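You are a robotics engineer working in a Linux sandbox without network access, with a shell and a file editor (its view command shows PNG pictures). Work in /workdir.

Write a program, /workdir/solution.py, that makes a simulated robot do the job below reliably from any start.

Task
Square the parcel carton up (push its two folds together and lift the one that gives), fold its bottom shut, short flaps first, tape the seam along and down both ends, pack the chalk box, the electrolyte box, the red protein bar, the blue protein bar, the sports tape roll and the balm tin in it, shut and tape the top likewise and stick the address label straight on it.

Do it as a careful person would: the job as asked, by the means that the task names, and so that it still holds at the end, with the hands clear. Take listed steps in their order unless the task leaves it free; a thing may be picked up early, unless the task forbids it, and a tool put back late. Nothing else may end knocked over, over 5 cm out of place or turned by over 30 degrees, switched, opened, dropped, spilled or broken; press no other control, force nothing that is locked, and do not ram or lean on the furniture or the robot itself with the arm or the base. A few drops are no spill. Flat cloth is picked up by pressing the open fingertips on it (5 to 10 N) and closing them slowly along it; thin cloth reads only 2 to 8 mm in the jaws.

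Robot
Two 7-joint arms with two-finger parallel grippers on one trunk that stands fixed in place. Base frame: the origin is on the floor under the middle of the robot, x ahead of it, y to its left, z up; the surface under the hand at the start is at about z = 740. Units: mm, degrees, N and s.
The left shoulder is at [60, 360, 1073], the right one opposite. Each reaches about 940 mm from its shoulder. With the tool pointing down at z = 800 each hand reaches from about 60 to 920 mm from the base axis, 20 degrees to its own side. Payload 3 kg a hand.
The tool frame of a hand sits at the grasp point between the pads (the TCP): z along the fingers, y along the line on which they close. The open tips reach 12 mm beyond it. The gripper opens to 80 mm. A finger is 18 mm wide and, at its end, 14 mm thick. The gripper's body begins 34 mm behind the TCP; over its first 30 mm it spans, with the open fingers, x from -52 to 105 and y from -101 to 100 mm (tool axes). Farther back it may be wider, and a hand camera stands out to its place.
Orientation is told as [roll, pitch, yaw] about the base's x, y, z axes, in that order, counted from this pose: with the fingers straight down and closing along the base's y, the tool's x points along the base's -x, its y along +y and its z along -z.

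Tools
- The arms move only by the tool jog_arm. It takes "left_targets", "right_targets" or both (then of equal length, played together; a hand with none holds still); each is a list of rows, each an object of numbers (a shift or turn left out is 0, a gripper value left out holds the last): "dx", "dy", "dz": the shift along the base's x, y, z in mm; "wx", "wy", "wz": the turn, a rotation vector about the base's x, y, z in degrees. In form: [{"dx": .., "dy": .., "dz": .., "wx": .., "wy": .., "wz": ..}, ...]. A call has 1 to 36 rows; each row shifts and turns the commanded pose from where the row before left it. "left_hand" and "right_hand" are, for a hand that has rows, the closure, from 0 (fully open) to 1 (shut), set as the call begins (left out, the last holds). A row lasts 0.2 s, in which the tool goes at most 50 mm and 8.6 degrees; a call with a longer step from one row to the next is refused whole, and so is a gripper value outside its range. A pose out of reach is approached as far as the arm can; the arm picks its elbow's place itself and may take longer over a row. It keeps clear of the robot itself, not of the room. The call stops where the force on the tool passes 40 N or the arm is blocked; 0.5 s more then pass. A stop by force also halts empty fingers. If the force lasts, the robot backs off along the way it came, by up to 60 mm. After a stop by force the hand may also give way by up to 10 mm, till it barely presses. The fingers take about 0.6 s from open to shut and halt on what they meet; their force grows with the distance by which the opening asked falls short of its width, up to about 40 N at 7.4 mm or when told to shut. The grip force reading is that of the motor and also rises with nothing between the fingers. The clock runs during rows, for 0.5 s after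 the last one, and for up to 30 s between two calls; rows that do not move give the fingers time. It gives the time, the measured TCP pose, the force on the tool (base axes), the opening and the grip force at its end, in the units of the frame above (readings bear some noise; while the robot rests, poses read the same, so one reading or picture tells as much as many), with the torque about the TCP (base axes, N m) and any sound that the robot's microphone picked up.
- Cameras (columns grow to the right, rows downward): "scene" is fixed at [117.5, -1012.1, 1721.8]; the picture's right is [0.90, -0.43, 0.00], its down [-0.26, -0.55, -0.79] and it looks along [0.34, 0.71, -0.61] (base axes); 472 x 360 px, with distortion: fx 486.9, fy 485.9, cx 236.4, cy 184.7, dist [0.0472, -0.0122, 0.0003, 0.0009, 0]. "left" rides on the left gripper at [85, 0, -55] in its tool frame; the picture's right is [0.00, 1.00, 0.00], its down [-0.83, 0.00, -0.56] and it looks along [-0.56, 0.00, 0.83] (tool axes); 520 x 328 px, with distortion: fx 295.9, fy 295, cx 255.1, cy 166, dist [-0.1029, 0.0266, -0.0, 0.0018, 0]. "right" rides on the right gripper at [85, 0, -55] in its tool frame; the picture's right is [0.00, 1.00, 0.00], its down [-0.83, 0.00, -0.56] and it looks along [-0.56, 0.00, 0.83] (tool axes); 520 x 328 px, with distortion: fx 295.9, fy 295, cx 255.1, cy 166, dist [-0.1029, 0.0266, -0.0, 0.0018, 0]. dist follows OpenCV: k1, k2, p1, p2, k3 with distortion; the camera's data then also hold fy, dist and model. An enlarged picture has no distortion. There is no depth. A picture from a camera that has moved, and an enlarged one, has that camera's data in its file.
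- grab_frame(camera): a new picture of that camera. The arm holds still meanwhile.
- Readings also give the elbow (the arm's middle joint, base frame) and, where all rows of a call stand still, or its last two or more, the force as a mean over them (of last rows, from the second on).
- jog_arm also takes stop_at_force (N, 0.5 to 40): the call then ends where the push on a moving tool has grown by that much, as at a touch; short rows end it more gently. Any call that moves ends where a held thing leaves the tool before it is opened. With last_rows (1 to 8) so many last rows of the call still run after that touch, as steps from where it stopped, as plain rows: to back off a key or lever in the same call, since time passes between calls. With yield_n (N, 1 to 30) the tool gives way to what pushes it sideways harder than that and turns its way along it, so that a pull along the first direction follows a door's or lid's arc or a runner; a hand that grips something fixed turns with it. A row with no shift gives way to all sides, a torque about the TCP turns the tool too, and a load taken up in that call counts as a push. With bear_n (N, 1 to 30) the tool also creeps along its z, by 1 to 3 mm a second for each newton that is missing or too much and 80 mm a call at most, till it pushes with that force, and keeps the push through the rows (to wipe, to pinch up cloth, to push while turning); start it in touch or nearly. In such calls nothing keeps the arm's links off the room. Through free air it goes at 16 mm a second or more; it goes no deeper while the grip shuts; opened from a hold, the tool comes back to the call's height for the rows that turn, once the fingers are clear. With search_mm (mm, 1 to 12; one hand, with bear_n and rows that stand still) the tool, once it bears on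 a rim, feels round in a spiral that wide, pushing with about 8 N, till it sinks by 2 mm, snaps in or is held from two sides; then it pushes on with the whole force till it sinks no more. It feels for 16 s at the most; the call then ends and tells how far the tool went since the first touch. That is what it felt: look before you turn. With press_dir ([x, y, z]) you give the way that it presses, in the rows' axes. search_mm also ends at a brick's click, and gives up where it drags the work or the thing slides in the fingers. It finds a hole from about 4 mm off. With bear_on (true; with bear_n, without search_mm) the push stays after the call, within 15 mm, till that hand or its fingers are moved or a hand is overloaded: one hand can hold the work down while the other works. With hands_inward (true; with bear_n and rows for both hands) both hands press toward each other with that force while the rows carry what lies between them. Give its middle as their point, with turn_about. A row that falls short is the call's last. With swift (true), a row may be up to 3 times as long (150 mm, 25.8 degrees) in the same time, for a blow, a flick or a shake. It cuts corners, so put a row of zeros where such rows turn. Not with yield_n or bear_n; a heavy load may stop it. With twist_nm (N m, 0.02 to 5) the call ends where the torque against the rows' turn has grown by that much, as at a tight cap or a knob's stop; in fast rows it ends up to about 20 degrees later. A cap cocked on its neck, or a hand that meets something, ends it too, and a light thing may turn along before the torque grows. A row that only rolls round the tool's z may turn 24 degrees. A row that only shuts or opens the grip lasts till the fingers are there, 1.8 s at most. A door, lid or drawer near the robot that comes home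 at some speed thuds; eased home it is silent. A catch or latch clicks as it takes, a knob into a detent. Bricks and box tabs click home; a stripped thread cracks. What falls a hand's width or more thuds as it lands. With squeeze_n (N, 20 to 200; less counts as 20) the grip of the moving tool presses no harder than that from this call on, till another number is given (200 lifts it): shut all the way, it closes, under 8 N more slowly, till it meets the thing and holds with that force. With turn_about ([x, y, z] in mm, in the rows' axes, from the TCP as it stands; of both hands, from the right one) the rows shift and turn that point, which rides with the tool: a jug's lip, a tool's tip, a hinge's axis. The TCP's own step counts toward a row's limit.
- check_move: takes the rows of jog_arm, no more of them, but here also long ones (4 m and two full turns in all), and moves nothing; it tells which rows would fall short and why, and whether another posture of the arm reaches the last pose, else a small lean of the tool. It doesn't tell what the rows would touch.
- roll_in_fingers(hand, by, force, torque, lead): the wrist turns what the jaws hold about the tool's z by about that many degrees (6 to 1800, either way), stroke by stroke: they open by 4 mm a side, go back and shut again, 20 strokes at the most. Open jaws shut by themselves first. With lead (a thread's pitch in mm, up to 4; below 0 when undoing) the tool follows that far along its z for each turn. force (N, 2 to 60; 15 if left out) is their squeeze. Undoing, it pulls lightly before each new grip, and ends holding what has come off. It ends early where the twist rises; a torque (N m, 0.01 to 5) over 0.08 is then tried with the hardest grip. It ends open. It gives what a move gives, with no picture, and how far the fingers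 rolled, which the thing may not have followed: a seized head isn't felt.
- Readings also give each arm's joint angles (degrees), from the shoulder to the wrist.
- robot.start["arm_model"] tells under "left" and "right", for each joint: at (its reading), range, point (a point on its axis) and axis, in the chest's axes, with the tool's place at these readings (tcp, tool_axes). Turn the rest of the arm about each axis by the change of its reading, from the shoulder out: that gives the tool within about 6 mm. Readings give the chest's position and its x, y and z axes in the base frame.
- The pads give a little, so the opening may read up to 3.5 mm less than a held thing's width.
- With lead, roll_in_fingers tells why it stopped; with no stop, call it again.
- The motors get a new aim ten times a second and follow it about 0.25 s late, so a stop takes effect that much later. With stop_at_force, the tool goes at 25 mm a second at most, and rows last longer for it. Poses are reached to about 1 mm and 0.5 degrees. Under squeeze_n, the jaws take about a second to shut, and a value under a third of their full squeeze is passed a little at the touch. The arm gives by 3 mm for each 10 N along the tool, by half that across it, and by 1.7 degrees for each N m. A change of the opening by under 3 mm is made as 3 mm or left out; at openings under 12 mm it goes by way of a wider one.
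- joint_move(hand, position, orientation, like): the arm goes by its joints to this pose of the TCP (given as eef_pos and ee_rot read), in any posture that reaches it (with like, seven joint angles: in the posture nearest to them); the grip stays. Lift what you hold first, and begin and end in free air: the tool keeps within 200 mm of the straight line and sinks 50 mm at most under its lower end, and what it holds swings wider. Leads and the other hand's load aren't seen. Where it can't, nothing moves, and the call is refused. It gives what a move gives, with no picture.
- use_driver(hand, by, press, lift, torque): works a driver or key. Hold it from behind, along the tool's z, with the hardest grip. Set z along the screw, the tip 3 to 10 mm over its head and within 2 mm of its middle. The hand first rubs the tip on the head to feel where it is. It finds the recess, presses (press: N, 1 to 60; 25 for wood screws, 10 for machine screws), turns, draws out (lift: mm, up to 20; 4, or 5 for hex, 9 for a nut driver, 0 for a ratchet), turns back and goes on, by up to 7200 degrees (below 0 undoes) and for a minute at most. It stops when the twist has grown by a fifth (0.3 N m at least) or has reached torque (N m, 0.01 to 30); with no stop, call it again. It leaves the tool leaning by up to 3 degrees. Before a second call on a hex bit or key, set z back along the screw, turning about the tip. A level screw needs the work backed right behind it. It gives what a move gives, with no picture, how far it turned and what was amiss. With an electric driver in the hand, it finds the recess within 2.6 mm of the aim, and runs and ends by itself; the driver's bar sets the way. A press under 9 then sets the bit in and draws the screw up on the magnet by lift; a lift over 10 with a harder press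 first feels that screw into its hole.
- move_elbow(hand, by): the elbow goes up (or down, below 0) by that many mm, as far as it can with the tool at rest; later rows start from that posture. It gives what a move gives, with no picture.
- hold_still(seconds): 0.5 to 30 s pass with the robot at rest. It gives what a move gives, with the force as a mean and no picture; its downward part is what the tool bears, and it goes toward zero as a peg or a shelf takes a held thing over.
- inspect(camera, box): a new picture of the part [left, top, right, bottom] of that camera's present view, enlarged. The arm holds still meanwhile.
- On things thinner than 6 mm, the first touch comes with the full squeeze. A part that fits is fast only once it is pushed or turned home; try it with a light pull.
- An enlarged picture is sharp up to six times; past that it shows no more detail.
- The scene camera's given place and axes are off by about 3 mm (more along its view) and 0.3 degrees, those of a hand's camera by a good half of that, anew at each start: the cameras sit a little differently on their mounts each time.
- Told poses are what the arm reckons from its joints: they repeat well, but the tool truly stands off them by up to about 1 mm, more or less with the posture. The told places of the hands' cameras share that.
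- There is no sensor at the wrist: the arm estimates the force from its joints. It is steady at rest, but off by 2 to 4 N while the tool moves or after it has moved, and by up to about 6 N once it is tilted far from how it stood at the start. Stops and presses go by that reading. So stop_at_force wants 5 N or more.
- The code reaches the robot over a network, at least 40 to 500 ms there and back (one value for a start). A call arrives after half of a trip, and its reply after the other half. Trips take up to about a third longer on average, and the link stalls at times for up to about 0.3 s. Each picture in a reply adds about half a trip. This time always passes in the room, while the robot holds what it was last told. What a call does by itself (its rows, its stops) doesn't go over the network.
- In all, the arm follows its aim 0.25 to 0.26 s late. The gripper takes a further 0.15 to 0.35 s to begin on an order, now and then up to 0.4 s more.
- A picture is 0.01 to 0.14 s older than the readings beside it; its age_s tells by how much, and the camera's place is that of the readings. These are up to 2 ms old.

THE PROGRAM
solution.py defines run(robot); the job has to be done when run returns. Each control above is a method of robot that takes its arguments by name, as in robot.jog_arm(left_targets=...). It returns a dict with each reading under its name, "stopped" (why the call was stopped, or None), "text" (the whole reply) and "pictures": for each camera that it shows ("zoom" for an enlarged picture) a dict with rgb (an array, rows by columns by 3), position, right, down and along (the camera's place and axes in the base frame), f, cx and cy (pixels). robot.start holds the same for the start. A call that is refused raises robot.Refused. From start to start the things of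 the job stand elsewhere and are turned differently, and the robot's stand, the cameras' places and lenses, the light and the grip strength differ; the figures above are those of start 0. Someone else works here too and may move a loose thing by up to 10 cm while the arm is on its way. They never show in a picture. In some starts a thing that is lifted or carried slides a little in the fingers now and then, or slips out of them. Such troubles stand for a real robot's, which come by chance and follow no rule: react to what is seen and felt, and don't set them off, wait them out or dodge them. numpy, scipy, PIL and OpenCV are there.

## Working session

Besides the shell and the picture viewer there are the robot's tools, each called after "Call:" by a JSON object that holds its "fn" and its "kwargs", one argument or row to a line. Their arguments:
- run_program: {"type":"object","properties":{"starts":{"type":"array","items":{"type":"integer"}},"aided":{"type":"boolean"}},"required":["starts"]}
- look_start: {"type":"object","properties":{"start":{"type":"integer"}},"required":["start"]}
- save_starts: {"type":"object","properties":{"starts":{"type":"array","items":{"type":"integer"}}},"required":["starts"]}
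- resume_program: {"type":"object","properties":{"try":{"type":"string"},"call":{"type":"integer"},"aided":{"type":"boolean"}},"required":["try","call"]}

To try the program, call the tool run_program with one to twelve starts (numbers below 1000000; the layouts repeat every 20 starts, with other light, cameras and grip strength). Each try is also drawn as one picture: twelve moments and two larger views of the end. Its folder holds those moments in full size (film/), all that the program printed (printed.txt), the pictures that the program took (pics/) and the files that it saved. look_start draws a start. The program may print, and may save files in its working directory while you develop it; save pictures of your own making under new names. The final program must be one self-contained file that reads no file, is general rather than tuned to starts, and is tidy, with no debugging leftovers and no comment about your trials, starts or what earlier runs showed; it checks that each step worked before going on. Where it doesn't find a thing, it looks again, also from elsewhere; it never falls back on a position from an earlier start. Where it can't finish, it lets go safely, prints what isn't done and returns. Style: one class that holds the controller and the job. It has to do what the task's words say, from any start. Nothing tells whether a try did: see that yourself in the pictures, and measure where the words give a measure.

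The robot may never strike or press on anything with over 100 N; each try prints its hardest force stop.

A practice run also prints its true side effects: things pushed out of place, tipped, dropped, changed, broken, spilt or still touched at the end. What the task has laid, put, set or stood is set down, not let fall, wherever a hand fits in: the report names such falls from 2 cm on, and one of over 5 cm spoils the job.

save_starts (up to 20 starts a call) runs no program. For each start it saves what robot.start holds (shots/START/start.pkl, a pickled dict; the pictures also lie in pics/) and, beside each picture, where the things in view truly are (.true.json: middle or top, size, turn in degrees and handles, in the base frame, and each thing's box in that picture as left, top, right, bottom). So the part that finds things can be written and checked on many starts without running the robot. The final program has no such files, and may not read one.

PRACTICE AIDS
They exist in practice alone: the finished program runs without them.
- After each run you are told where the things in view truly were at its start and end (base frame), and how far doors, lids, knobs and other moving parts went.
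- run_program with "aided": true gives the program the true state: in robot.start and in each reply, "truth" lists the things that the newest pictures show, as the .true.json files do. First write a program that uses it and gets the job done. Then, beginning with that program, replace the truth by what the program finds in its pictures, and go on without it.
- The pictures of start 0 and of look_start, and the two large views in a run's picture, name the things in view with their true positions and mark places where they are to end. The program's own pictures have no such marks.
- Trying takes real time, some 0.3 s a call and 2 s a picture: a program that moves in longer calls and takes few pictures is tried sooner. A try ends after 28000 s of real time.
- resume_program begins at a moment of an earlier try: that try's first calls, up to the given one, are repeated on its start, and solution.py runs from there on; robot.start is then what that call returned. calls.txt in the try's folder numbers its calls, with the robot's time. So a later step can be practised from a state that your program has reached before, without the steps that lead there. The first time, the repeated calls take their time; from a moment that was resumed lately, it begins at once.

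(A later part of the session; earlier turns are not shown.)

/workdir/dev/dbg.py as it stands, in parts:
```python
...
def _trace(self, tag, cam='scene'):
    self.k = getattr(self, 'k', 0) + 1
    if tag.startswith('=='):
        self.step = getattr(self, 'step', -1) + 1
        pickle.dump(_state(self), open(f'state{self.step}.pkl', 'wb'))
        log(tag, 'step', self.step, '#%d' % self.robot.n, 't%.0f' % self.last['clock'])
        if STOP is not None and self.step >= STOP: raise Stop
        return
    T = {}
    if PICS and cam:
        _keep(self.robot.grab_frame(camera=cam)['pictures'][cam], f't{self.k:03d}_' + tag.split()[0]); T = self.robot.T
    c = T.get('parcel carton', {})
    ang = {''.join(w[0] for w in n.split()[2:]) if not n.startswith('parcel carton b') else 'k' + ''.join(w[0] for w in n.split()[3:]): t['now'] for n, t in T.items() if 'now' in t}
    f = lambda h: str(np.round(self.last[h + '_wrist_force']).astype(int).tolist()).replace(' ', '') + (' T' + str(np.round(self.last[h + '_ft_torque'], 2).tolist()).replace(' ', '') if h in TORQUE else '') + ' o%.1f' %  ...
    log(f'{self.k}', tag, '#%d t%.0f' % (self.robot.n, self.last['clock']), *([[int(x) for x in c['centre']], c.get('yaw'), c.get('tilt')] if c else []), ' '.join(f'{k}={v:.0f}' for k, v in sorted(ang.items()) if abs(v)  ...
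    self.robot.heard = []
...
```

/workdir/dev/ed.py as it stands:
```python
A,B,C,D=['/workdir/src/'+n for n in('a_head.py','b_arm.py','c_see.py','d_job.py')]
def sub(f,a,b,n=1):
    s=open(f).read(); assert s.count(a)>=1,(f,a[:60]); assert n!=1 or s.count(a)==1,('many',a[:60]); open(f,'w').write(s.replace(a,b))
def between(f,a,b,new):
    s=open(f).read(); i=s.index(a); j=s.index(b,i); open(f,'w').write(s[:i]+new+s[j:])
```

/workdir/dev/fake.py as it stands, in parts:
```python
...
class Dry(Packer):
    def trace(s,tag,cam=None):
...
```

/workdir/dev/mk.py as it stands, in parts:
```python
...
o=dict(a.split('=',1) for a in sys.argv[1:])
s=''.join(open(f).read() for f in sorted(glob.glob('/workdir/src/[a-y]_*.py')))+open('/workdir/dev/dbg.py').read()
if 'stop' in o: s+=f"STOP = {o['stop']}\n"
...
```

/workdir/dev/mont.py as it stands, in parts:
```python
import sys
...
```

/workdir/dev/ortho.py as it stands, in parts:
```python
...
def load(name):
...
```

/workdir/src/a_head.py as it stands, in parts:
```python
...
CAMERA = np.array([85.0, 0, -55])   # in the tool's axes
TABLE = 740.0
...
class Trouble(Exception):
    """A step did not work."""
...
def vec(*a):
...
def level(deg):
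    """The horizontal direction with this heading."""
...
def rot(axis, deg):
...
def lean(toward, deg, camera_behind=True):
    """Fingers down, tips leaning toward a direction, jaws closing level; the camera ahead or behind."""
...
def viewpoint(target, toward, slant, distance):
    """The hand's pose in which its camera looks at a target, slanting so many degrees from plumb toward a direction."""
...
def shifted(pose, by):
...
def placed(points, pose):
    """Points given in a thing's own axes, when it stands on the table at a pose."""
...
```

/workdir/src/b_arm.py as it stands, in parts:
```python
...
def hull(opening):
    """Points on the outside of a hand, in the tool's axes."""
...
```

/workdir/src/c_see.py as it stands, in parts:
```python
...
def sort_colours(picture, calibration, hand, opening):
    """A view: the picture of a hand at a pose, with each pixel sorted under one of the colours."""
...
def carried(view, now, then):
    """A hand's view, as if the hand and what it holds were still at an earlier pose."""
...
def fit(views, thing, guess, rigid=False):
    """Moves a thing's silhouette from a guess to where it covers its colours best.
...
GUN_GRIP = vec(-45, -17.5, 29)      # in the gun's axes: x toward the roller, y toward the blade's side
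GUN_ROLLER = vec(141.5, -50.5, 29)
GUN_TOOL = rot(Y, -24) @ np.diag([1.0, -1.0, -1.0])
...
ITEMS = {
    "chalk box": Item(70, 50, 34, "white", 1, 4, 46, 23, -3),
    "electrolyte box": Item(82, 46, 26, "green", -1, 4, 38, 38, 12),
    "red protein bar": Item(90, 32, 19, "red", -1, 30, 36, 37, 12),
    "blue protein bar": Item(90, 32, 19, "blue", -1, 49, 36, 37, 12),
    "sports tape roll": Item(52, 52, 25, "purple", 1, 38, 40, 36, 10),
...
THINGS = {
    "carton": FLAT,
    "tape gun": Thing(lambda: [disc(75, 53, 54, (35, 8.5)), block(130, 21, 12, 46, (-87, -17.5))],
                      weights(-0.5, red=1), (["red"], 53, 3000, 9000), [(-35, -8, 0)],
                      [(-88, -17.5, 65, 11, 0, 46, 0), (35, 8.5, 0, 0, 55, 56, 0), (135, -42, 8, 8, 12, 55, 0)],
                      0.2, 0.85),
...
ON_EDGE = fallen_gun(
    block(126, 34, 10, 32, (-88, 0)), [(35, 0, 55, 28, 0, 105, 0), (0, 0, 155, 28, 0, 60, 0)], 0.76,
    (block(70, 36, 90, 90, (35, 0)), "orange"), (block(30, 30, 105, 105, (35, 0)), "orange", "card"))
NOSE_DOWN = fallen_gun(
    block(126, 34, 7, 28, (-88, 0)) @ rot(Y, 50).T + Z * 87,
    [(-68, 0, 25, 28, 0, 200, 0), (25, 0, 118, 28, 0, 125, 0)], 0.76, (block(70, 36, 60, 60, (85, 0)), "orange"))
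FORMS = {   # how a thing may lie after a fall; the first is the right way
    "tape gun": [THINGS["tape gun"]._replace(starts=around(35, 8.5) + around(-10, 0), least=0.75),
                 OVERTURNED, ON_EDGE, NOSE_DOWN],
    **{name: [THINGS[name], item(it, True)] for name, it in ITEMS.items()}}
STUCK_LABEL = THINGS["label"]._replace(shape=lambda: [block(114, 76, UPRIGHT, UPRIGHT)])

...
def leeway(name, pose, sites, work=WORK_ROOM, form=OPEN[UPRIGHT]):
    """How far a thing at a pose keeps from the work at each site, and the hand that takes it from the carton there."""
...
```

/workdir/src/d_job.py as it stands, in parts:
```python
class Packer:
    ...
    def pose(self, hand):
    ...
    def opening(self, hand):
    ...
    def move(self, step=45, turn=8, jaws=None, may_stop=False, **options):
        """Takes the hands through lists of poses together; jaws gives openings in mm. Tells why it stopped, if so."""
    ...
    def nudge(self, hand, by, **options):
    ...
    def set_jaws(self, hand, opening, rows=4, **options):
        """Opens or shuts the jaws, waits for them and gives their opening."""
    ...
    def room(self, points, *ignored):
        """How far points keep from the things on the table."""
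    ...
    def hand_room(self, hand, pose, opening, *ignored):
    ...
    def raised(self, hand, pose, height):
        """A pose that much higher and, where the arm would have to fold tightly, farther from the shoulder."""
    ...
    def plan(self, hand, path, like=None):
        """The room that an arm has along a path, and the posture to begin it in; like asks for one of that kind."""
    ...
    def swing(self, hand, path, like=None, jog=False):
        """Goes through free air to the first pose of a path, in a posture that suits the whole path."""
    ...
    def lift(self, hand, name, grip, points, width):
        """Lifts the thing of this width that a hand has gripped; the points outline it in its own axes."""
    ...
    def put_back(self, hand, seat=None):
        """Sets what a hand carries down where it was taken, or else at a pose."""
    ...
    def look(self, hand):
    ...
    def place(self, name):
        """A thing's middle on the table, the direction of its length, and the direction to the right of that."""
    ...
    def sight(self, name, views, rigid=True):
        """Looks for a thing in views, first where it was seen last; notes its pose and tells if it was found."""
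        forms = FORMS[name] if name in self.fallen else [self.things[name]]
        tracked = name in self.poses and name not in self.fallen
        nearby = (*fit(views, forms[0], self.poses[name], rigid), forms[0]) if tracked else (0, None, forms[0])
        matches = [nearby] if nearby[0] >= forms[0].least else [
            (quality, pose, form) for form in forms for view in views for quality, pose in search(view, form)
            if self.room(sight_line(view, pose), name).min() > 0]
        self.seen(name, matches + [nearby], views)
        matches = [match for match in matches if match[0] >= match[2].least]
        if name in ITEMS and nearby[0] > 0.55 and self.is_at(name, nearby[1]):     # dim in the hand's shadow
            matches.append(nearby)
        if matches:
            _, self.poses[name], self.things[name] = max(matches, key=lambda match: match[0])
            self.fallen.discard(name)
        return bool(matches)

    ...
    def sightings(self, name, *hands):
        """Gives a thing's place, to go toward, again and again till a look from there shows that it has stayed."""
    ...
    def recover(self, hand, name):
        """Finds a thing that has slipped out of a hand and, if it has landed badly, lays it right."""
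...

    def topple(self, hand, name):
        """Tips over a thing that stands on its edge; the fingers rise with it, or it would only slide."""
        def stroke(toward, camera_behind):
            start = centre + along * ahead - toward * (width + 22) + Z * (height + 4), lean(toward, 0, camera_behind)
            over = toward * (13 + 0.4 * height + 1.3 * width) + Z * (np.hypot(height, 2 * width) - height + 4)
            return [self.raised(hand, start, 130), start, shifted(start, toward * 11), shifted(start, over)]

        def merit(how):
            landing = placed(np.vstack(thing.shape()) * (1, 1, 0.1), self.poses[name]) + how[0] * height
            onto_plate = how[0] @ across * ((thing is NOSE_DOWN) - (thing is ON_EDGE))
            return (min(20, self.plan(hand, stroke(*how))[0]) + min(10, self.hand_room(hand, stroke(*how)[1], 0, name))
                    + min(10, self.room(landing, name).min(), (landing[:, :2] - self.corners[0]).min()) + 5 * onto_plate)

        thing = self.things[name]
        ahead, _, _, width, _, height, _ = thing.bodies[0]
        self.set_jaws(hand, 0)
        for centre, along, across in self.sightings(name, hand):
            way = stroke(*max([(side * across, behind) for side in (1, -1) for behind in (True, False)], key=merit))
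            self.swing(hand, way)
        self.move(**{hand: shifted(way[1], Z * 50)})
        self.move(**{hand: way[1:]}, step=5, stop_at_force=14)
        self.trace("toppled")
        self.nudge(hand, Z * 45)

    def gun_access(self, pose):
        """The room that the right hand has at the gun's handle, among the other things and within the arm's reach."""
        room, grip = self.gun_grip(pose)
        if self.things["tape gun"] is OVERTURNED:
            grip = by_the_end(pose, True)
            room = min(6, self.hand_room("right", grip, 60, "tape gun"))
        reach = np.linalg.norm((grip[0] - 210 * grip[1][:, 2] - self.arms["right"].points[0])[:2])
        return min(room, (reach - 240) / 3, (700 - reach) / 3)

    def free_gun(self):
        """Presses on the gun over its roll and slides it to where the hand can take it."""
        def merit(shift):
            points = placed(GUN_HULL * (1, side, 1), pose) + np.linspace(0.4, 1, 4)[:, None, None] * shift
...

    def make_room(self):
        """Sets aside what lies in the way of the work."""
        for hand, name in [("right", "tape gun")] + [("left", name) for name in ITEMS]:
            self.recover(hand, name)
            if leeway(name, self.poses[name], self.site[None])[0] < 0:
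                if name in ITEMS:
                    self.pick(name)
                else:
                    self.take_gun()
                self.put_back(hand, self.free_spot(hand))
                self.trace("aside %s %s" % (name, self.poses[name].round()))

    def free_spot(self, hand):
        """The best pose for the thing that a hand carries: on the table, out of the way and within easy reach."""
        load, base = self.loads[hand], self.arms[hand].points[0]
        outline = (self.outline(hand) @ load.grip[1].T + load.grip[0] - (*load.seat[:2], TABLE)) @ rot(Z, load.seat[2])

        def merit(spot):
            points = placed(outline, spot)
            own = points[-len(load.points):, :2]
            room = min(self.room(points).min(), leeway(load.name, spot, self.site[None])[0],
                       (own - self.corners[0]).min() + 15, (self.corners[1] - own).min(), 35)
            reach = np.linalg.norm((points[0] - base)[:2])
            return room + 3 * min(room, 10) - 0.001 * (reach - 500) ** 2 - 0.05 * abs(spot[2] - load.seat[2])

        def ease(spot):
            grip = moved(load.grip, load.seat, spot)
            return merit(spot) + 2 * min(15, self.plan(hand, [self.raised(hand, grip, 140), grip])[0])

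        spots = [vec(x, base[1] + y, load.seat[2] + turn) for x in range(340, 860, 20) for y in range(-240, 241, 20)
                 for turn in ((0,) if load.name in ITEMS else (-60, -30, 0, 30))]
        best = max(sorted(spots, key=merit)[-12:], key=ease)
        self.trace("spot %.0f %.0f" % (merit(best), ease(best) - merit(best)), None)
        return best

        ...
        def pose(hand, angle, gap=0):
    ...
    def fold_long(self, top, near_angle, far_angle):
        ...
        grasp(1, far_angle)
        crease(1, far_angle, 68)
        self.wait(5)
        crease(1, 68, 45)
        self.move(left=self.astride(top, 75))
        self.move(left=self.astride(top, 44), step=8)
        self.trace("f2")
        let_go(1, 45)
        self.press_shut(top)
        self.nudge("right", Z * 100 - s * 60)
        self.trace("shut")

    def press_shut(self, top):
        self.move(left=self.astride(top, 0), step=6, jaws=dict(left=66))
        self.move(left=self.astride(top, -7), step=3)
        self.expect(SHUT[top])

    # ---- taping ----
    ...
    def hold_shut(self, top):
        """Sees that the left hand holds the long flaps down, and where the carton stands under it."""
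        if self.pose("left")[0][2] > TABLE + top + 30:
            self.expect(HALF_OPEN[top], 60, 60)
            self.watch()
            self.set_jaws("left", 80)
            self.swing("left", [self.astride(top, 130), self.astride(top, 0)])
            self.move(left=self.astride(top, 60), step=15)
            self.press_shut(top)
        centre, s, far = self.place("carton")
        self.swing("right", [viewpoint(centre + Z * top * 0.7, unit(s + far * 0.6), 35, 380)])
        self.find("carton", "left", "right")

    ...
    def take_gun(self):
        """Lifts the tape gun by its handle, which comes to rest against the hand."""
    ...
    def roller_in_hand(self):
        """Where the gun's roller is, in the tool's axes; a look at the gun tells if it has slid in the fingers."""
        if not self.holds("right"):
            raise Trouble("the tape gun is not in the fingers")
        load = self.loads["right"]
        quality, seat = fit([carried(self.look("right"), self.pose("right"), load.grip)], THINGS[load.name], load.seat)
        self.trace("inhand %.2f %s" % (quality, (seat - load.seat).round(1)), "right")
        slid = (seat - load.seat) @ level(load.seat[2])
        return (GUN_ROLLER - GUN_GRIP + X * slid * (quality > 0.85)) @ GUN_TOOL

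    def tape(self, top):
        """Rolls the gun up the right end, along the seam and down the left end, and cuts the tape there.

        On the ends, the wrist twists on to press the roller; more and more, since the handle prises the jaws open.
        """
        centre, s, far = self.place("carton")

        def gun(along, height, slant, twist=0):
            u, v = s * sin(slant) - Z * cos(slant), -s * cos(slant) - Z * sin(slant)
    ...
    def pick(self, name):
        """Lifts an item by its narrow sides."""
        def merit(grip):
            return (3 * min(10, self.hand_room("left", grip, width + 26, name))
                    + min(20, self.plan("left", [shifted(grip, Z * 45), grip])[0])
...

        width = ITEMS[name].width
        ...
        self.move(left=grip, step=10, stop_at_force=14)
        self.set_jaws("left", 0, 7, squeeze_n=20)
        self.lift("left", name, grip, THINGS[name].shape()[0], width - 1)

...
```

View /tmp/m.png

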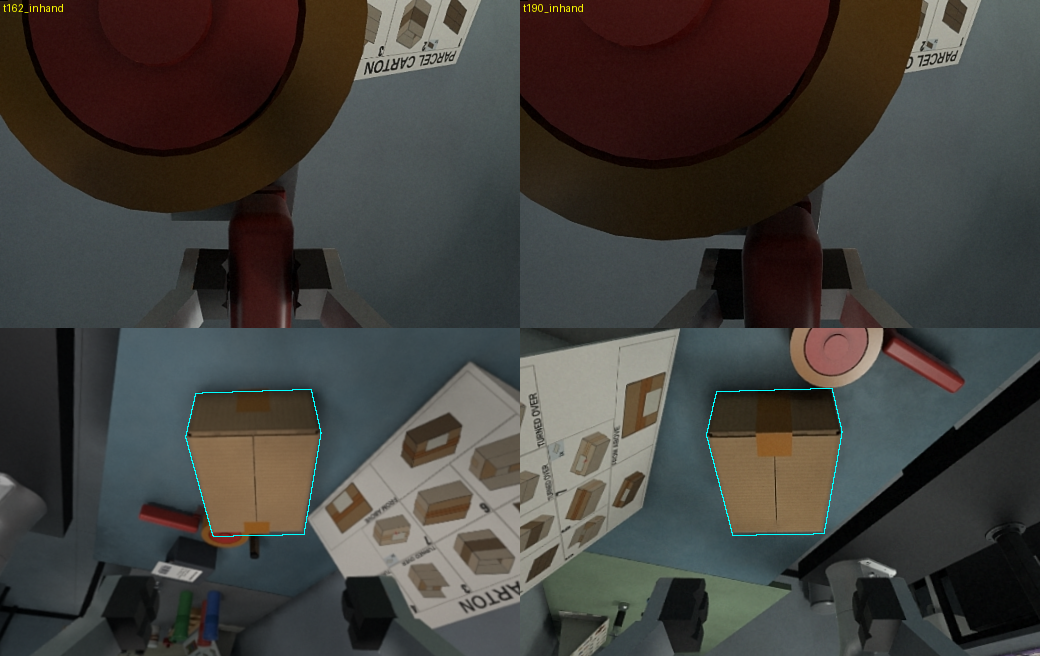

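```bash
cd /workdir/runs; for i in 5 18 10 2 8; do echo "== $i"; grep -E "forms|TROUBLE|pressed|slid|hangs|laid|^==" 092_start$i/log.txt | sed -E 's/ #[0-9]+ t[0-9]+.*//; s/^ +forms//; s/\.0([],])/\1/g; s/^== ([a-z]+).*/@\1/; s/TROUBLE.*Trouble\(/T(/; s/^[0-9]+ //; s/0\.([0-9][0-9])/\1/g' | tr -d '[](),' | cut -c1-60 | uniq | head -44 | tr '\n' ';' | cut -c1-1300; echo; done
```

```text
== 5
@survey;@edge;@repick; 73 94 510 212 756 136 90; 73 94 523 226 756 136 90; 72 94 539 242 756 136 90; 72 94 554 257 756 134 90;T'the red protein bar does not come to lie the right way'; 73 94 569 271 756 134 90; 73 94 584 285 756 134 90; 73 94 597 298 756 135 90; 74 94 612 312 756 134 90;T'the red protein bar does not come to lie the right way'; 72 94 595 296 756 134 90; 74 94 611 311 756 133 90; 73 94 597 299 756 132 90; 74 94 610 311 756 131 90;T'the red protein bar does not come to lie the right way'; 73 94 595 298 756 132 90; 74 94 610 311 756 131 90; 73 94 595 299 756 131 90; 74 94 609 311 756 131 90;T'the red protein bar does not come to lie the right way';

== 18
@survey;@edge;@repick; 92 94 783 51 749 74 0; 92 93 783 51 749 74 0;T'the red protein bar does not come to lie the right way'; 92 93 783 51 749 74 0;T'the red protein bar does not come to lie the right way'; 92 93 783 51 749 74 0;T'the red protein bar does not come to lie the right way'; 92 93 783 51 749 74 0;T'the red protein bar does not come to lie the right way';

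== 10
@survey;@edge;@repick; 95 80 452 348 749 81 180;@edge;@repick; 95 79 805 187 753 -143 0;@edge;@repick; 78 64 580 446 752 -145 0;@drop;@redo; 98 03 62 33 587 -308 770 0 1;@drop;@redo; 58 00 00 93 635 -346 827 9 90; 00 00 74 79 623 -320 827 -45 90; 00 00 00 00 451 -337 781 -1 90; 47 00 82 55 451 -337 781 -1 90; 45 00 83 57 439 -293 781 33 90;T'the tape gun does not come to lie the right way'; 46 00 85 58 458 -309 782 -11 90; 45 00 00 58 454 -278 782 19 90; 00 00 00 00 454 -278 782 19 90; 45 00 00 60 454 -278 782 19 90; 00 00 00 00 454 -278 782 19 90; 58 00 51 17 454 -278 782 19 90; 00 00 00 00 454 -278 782 19 90; 52 00 66 66 454 -278 782 19 90; 00 00 00 00; 41 00 00 00;T'the tape gun is not to be found'; 45 00 00 58 454 -278 782 19 90; 00 00 00 00 454 -278 782 19 90; 45 00 00 60 454 -278 782 19 90; 00 00 00 00 454 -278 782 19 90; 58 00 42 17 454 -278 782 19 90; 00 00 00 00; 00 00 00 00 454 -278 782 19 90; 52 00 67 65 454 -278 782 19 90; 00 00 00 00; 41 00 00 00;T'the tape gun is not to be found'; 45 00 00 58 454 -278 782 19 90;

== 2
@survey;@edge;@repick; 93 59 512 222 749 180 0;@edge;@repick; 95 77 690 379 753 -128 0;@edge;@repick; 80 73 768 334 752 -117 0;@drop;@redo; 97 00 66 44 616 -261 773 19 5;@drop;@redo; 58 00 00 95 682 -262 827 8 90; 00 00 47 88 671 -244 827 -51 90; 00 00 00 90 687 -234 827 -98 90; 00 00 00 88 679 -230 827 -66 90;T'the tape gun does not come to lie the right way'; 00 00 00 05 705 -222 827 -123 90; 00 00 00 00 705 -222 827 -123 90; 00 00 00 00; 00 00 00 00 705 -222 827 -123 90; 72 07 00 00; 00 00 00 00;T'the tape gun is not to be found'; 00 00 00 05 705 -222 827 -123 90; 00 00 00 00 705 -222 827 -123 90; 00 00 00 00; 00 00 00 00 705 -222 827 -123 90; 50 13 00 00; 00 00 00 00;T'the tape gun is not to be found'; 00 00 00 06 705 -222 827 -123 90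; 00 00 00 00 705 -222 827 -123 90; 00 00 00 00; 00 00 00 00 705 -222 827 -123 90; 73 06 00 00; 00 00 00 00;T'the tape gun is not to be found';

== 8
@survey;@edge;@repick; 93 59 529 368 749 38 0;@edge;@repick; 94 67 728 339 753 -170 0;@edge;@repick; 79 72 732 502 752 118 0;@drop;@redo; 97 02 65 42 653 -322 770 3 1;@drop;@redo; 00 00 00 00;T'the tape gun is not to be found'; 00 00 00 00;T'the tape gun is not to be found'; 00 00 00 00;T'the tape gun is not to be found'; 00 00 00 00;T'the tape gun is not to be found';
```

```bash
cd /workdir/runs; grep -A1 -E "forms.*(454.0|705.0|451.0|623.0)" 092_start10/log.txt 092_start2/log.txt | grep see | awk '{print $1}' | head -20 | tr '\n' ' '; grep -A1 -E "forms.*(705.0)" 092_start2/log.txt | grep see | awk '{print $1}' | head -3 | tr '\n' ' '; cat ../dev/t_gun.py
```

```text
092_start10/log.txt-80 092_start10/log.txt-83 092_start10/log.txt-84 092_start10/log.txt-85 092_start10/log.txt-98 092_start10/log.txt-99 092_start10/log.txt-100 092_start10/log.txt-101 092_start10/log.txt-102 092_start10/log.txt-103 092_start10/log.txt-104 092_start10/log.txt-105 092_start10/log.txt-106 092_start10/log.txt-111 092_start10/log.txt-112 092_start10/log.txt-113 092_start10/log.txt-114 092_start10/log.txt-115 092_start10/log.txt-116 092_start10/log.txt-118 97 98 99 import glob,pickle,re,sys,time
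for f in sorted(glob.glob('/workdir/src/[a-c]_*.py')): exec(compile(open(f).read(),f,'exec'))
for spec in sys.argv[1:]:
    d,ks=spec.split(':')
    for k in ks.split(','):
        S=pickle.load(open(f'/workdir/runs/{d}/s{int(k):03d}.pkl','rb')); v=View(*S['views'][0]); t0=time.time(); name=S['name']
        out=[max(search(v,f),key=lambda m:m[0],default=(0,np.zeros(3))) for f in FORMS[name]]
        print(d,k,*['%.2f%s'%(q,p.round().astype(int).tolist() if q>.3 else '') for q,p in out],[(t['centre'],t['yaw'],t['tilt']) for n,t in S['truth'].items() if n.endswith(name)],'%.1fs'%(time.time()-t0))
```

```bash
cd /workdir/runs; python3 ../dev/mont.py /tmp/m.png 4 0.75 092_start10/s080_tape.png 092_start10/s098_tape.png 092_start10/s104_tape.png 092_start2/s097_tape.png; python3 ../dev/t_gun.py 092_start10:80,84,98,104 092_start2:97
```

```text
092_start10 80 0.62[638, -212, 202] 0.00 0.74[656, -335, 290] 0.79[620, -321, -46] [([623.0, -320.0, 827.0], -45.0, 90)] 1.0s
092_start10 84 0.00 0.00 0.00 0.00 [([451.0, -337.0, 781.0], -1.0, 90)] 0.0s
092_start10 98 0.45[400, -299, 186] 0.00 0.85[469, -276, 17] 0.58[447, -286, 386] [([454.0, -278.0, 782.0], 19.0, 90)] 1.1s
092_start10 104 0.00 0.00 0.00 0.00 [([454.0, -278.0, 782.0], 19.0, 90)] 0.0s
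092_start2 97 0.00 0.00 0.00 0.93[705, -221, 236] [([705.0, -222.0, 827.0], -123.0, 90)] 0.1s
```

View /tmp/m.png

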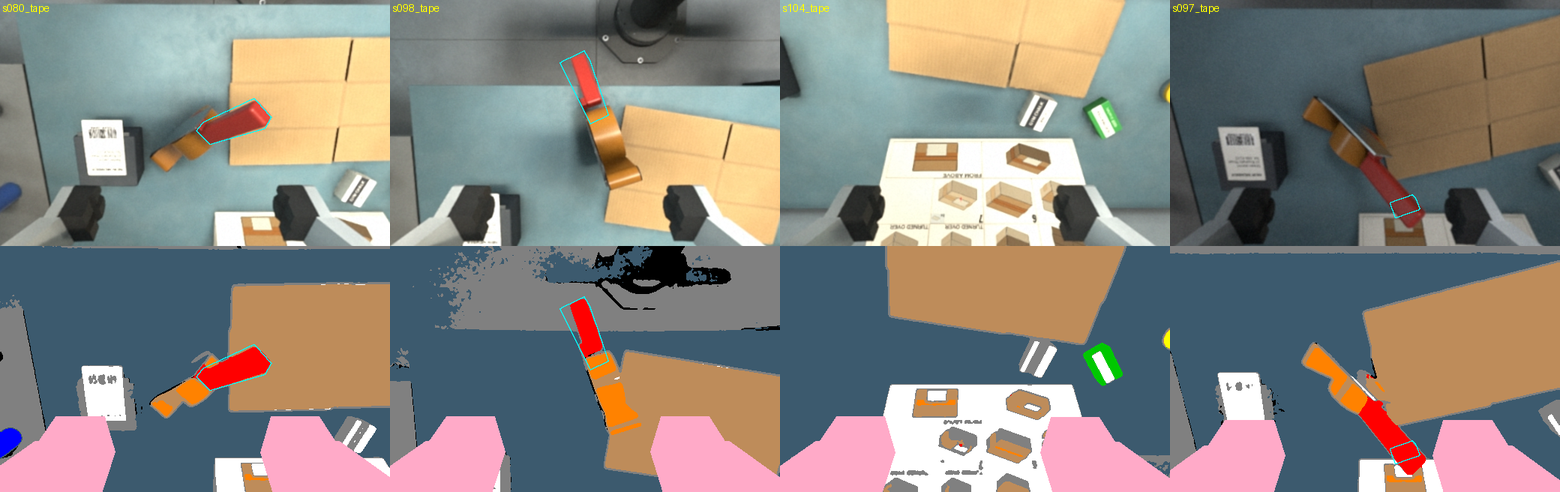

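```bash
cd /workdir && cat > dev/t_held.py <<'E'
import glob,pickle,json,sys
from PIL import Image
for f in sorted(glob.glob('/workdir/src/[a-c]_*.py')): exec(compile(open(f).read(),f,'exec'))
G=THINGS['tape gun']
H4=G._replace(shape=lambda sag:[p-Z*sag for p in G.shape()])
H5=G._replace(shape=lambda sag,droop:[(p-GUN_GRIP)@rot(Y,droop).T+GUN_GRIP-Z*sag for p in G.shape()])
for f in sorted(glob.glob('/workdir/runs/09[12]_start*/t*_inhand.png'))[::2]+['/workdir/runs/092_start147/t162_inhand.png']:
    pic={k:(np.array(v) if isinstance(v,list) else v) for k,v in json.load(open(f[:-3]+'json')).items()}; pic['rgb']=np.array(Image.open(f))
    cal=pickle.load(open(f.rsplit('/',1)[0]+'/state3.pkl','rb'))['cameras']['right']
    C=np.array([[0,1,0],[-.829,0,-.559],[-.559,0,.829]]); R=Rotation.from_matrix(np.array([pic['right'],pic['down'],pic['along']]).T@C).as_matrix(); hand=(pic['position']-R@CAMERA,R)
    seat=vec(500,0,0); grip=(placed(GUN_GRIP,seat),GUN_TOOL); v=carried(sort_colours(pic,cal,hand,22),hand,grip)
    q4,p4=fit([v],H4,np.r_[seat,0]); q5,p5=fit([v],H5,np.r_[p4,0])
    r4=placed(GUN_ROLLER-Z*p4[3],p4)-placed(GUN_ROLLER,seat); r5=placed((GUN_ROLLER-GUN_GRIP)@rot(Y,p5[4]).T+GUN_GRIP-Z*p5[3],p5)-placed(GUN_ROLLER,seat)
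    print(f[14:31],'%.2f'%q4,(p4-np.r_[seat,0]).round(1),r4.round(),'| %.2f'%q5,(p5-np.r_[seat,0,0]).round(1),r5.round())
E
python3 dev/t_held.py | tr -s ' '
```

```text
091_start140/t057 0.98 [1.5 0.3 0.4 0.6] [ 2. 1. -1.] | 0.99 [-0.2 0. 0.7 -4.3 5.1] [ -0. 2. -12.]
091_start141/t060 0.98 [0.7 0.5 0. 1.5] [ 1. 1. -1.] | 0.99 [-0.9 -0.8 1.9 -4.8 6. ] [ -0. 4. -15.]
091_start143/t054 0.98 [1.2 0.6 0.3 1.4] [ 2. 1. -1.] | 0.99 [-0.5 0.2 0.7 -3.7 5.2] [ -1. 2. -13.]
091_start145/t049 0.98 [10.9 2.5 1.3 0.1] [12. 6. -0.] | 0.98 [10.6 2.5 1.4 -0.4 0.7] [12. 6. -2.]
091_start146/t052 0.98 [1.2 0.9 0.1 3.2] [ 1. 1. -3.] | 0.99 [-0.3 0.4 0.6 -1.3 4.4] [ -0. 2. -13.]
091_start147/t053 0.98 [ 1.9 0.5 -0.2 1.6] [ 2. 0. -2.] | 0.99 [ 0.4 0.1 0.3 -2.7 4.3] [ 0. 1. -11.]
091_start147/t087 0.98 [0.8 0.2 0.2 1.2] [ 1. 1. -1.] | 0.99 [-0.9 -0.4 0.8 -4.1 5.2] [ -1. 2. -13.]
091_start148/t047 0.98 [ 2.4 0.6 -0. -2.1] [2. 1. 2.] | 0.98 [ 0.3 0.4 1.1 -6.6 5.9] [ 0. 3. -13.]
091_start149/t057 0.98 [2. 0.4 0.4 1. ] [ 2. 1. -1.] | 0.99 [ 0.2 0.2 0.4 -4.2 5.2] [ -0. 1. -13.]
091_start151/t174 0.98 [ 3.7 0.9 -0.9 -0.9] [ 3. -1. 1.] | 0.98 [ 1.7 0.1 0.5 -6.1 6.2] [ 1. 1. -14.]
091_start153/t160 0.98 [0.9 0.5 0.5 0. ] [ 1. 2. -0.] | 0.99 [-0.7 -0.3 1.4 -4.2 4.7] [ -0. 3. -11.]
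091_start154/t151 0.98 [1.6 0.6 0.2 1.3] [ 2. 1. -1.] | 0.99 [ 0.3 0.2 0.6 -3.6 4.4] [ 0. 2. -11.]
091_start155/t145 0.98 [5.8 1.3 0.2 4.2] [ 6. 2. -4.] | 0.98 [4.5 0.8 1.2 1.3 4. ] [ 5. 4. -14.]
092_start143/t153 0.97 [ 2.2 0.5 -0. -0.8] [2. 0. 1.] | 0.98 [ 0.1 -0.3 1.3 -6.2 6.2] [ 0. 3. -14.]
092_start147/t162 0.99 [ 3.1 0.2 0.5 19.3] [ 4. 1. -19.] | 0.99 [ 3.1 0.2 0.5 19.3 0. ] [ 4. 1. -19.]
092_start147/t204 0.98 [ 1.8 0.7 -0. -1.9] [2. 1. 2.] | 0.99 [ 0.3 0. 0.8 -6.1 4.6] [ 0. 2. -9.]
092_start149/t166 0.98 [ 1.8 0.5 -0.4 0.5] [ 1. -1. -1.] | 0.98 [ 0. -0.1 0.3 -5.7 6. ] [ -1. 1. -14.]
092_start153/t166 0.98 [ 0.8 0.7 -0. 0.9] [ 1. 1. -1.] | 0.99 [-0.8 -0.1 1. -4.2 5. ] [ -1. 2. -12.]
092_start156/t160 0.98 [ 1.4 0.7 -0. 0.3] [ 1. 1. -0.] | 0.99 [-0.2 0.2 0.6 -4.4 4.9] [ -0. 2. -12.]
092_start159/t146 0.98 [1.2 0.7 0.2 0.8] [ 1. 1. -1.] | 0.98 [-0.5 0.3 0.7 -2.7 4.3] [ -0. 2. -11.]
092_start147/t162 0.99 [ 3.1 0.2 0.5 19.3] [ 4. 1. -19.] | 0.99 [ 3.1 0.2 0.5 19.3 0. ] [ 4. 1. -19.]
```

```bash
cd /workdir && python3 - <<'E'
import pickle
S=pickle.load(open('runs/092_start10/s098.pkl','rb')); print([t for n,t in S['truth'].items() if 'gun' in n])
E
sed -i 's/G=THINGS\[.tape gun.\]/G=THINGS["tape gun"]._replace(shape=lambda:[disc(75, 53, 54, (35, 8.5)), block(130, 22, 12, 46, (-87, -17.5))])/' dev/t_held.py; python3 dev/t_held.py | tr -s ' ' | head -5
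```

```text
[{'name': 'red tape gun', 'centre': [454.0, -278.0, 782.0], 'size': [307.0, 125.0, 58.0], 'yaw': 19.0, 'tilt': 90, 'foot_top_z': [646.0, 918.0], 'handles': [[371.0, -306.0, 745.0]]}]
091_start140/t057 0.98 [ 1.4 0.6 -0. 0.8] [ 1. 1. -1.] | 0.98 [-0.2 0.5 -0.1 -3.9 4.7] [ -1. 0. -12.]
091_start141/t060 0.98 [ 0.5 0.8 -0.3 1.7] [ 0. -0. -2.] | 0.99 [-0.9 -0.6 1.6 -4.7 5.9] [ -1. 3. -15.]
091_start143/t054 0.98 [1.2 0.7 0. 1.3] [ 1. 1. -1.] | 0.99 [-0.6 0.3 0.4 -3.9 5.4] [ -1. 1. -14.]
091_start145/t049 0.97 [10.8 2.7 0.8 -0. ] [12. 5. 0.] | 0.97 [10.3 2.8 1.1 -0.3 1.2] [11. 6. -4.]
091_start146/t052 0.98 [ 1.2 1.1 -0.2 3.2] [ 1. 1. -3.] | 0.98 [-0.3 1.1 -0.2 -0.7 4.1] [ -1. 1. -13.]
```

```bash
cd /workdir && cat > /tmp/e.py <<'E'
exec(open('/workdir/dev/ed.py').read())
sub(C, '''STUCK_LABEL = ''', '''HELD_GUN = THINGS["tape gun"]._replace(shape=lambda sag: [part - Z * sag for part in THINGS["tape gun"].shape()])
STUCK_LABEL = ''')
between(D, '''        quality, seat = fit([carried(''', '''    def tape(self, top):''', '''        quality, seat = fit([carried(self.look("right"), self.pose("right"), load.grip)], HELD_GUN, vec(*load.seat, 0))
        slid = vec((seat[:3] - load.seat) @ level(load.seat[2]), 0, -seat[3])
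        self.trace("inhand %.2f %s" % (quality, slid.round(1)), "right")
        return (GUN_ROLLER - GUN_GRIP + slid * (quality > 0.85)) @ GUN_TOOL

''')
sub(D, '''        """Sees that the left hand holds the long flaps down, and where the carton stands under it."""''',
 '''        """Sees that the left hand holds the long flaps down, with the carton at the site."""''')
sub(D, '''            self.press_shut(top)
        centre, s, far = self.place("carton")
        self.swing("right", [viewpoint(centre + Z * top * 0.7''', '''            self.press_shut(top)
        astray = self.place("carton")[0] - self.site
        if np.linalg.norm(astray) > 30:
            self.set_aside("right", "tape gun")
            self.nudge("left", -astray, step=5)
            self.poses["carton"] = self.poses["carton"] - astray
            self.trace("reseated")
        centre, s, far = self.place("carton")
        self.swing("right", [viewpoint(centre + Z * top * 0.7''')
between(D, '''    def make_room(self):''', '''    def free_spot(''', '''    def make_room(self):
        self.set_aside("right", "tape gun")
        for name in ITEMS:
            self.set_aside("left", name)

    def set_aside(self, hand, name):
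        """Moves a thing, if it lies in the way of the work."""
        self.recover(hand, name)
        if leeway(name, self.poses[name], self.site[None])[0] < 0:
            if name in ITEMS:
                self.pick(name)
            else:
                self.take_gun()
            self.put_back(hand, self.free_spot(hand))
            self.trace("aside %s %s" % (name, self.poses[name].round()))

''')
between(D, '''    def topple(self, hand, name):''', '''    def gun_access(''', '''    def topple(self, hand, name):
        """Pinches a thing that stands on its edge by its top, and tilts it as far as the table lets the hand go."""
        def way(side, camera_behind):
            foot = centre + along * ahead + across * side * half + Z * 4
            arc = [(foot + turn @ (Z * (height + 2) - across * side * half), turn @ lean(along, 0, camera_behind))
                   for turn in (rot(along, side * angle) for angle in range(0, 71, 2))]
            arc = [pose for pose in arc if (pose[0] + hull(2 * half) @ pose[1].T)[:, 2].min() > TABLE + 2.5]
            return [self.raised(hand, arc[0], 130), shifted(arc[0], -Z * 4), *arc[::-4][::-1],
                    shifted(arc[-1], -40 * arc[-1][1][:, 2])]

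        def merit(how):
            landing = placed(np.vstack(thing.shape()) * (1, 1, 0.1), self.poses[name]) + across * how[0] * height
            onto_plate = how[0] * ((thing is NOSE_DOWN) - (thing is ON_EDGE))
            return (min(20, self.plan(hand, way(*how))[0]) + min(10, self.hand_room(hand, way(*how)[-2], 60, name))
                    + min(10, self.room(landing, name).min(), (landing[:, :2] - self.corners[0]).min()) + 8 * onto_plate)

        thing = self.things[name]
        ahead, _, _, half, _, height, _ = thing.bodies[0]
        self.set_jaws(hand, 2 * half + 30)
        for centre, along, across in self.sightings(name, hand):
            poses = way(*max([(side, behind) for side in (1, -1) for behind in (True, False)], key=merit))
            self.swing(hand, poses)
        self.move(**{hand: shifted(poses[1], Z * 30)}, stop_at_force=14)
        self.move(**{hand: poses[1]}, step=8, stop_at_force=14)
        if self.set_jaws(hand, 0, 7, squeeze_n=20) < 10:
            self.things[name] = THINGS[name]
            raise Trouble(f"the {name} does not stand on its edge after all")
        self.trace("pinched")
        self.move(**{hand: poses[2:-1]}, step=10, turn=4, stop_at_force=20, may_stop=True)
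        self.trace("tilted")
        self.set_jaws(hand, self.opening(hand) + 18, squeeze_n=200)
        self.move(**{hand: poses[-1]}, step=5)
        self.nudge(hand, Z * 60)
        self.trace("toppled")

''')
sub(D, '''        self.set_jaws("left", 0, 7, squeeze_n=20)
        self.lift("left", name,''', '''        if abs(self.set_jaws("left", 0, 7, squeeze_n=20) - ITEMS[name].height) < 4:
            self.things[name] = FORMS[name][1]
            raise Trouble(f"the {name} stands on its edge")
        self.lift("left", name,''')
sub(D, '''            _, self.poses[name], self.things[name] = max(matches, key=lambda match: match[0])''',
'''            _, self.poses[name], self.things[name] = max(matches, key=lambda m: m[0] + 0.06 * (m[2] is forms[0]))''')
sub('/workdir/dev/dbg.py', '''    c = T.get('parcel carton', {})
''', '''    c = T.get('parcel carton', {})
    if tag.startswith('inhand') and 'red tape gun' in T:
        g = T['red tape gun']; p, R = self.pose('right'); a, b = [GUN_GRIP + GUN_TOOL @ R.T @ (np.array(x) - p) for x in (g['centre'], g['handles'][0])]; tag += ' true %s %s' % (a.round(), b.round())
''')
E
python3 /tmp/e.py; grep -n "squeeze_n" src/d_job.py | cut -c1-140
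```

```text
246:        self.set_jaws(hand, min(80, opening), squeeze_n=200)
428:        if self.set_jaws(hand, 0, 7, squeeze_n=20) < 10:
434:        self.set_jaws(hand, self.opening(hand) + 18, squeeze_n=200)
488:        if not 15 < self.set_jaws("right", 0, 7, squeeze_n=20) < 28:
498:        self.set_jaws("right", 60, squeeze_n=200)
887:        self.set_jaws("right", 0, 6, squeeze_n=200)
1065:        if abs(self.set_jaws("left", 0, 7, squeeze_n=20) - ITEMS[name].height) < 4:
```

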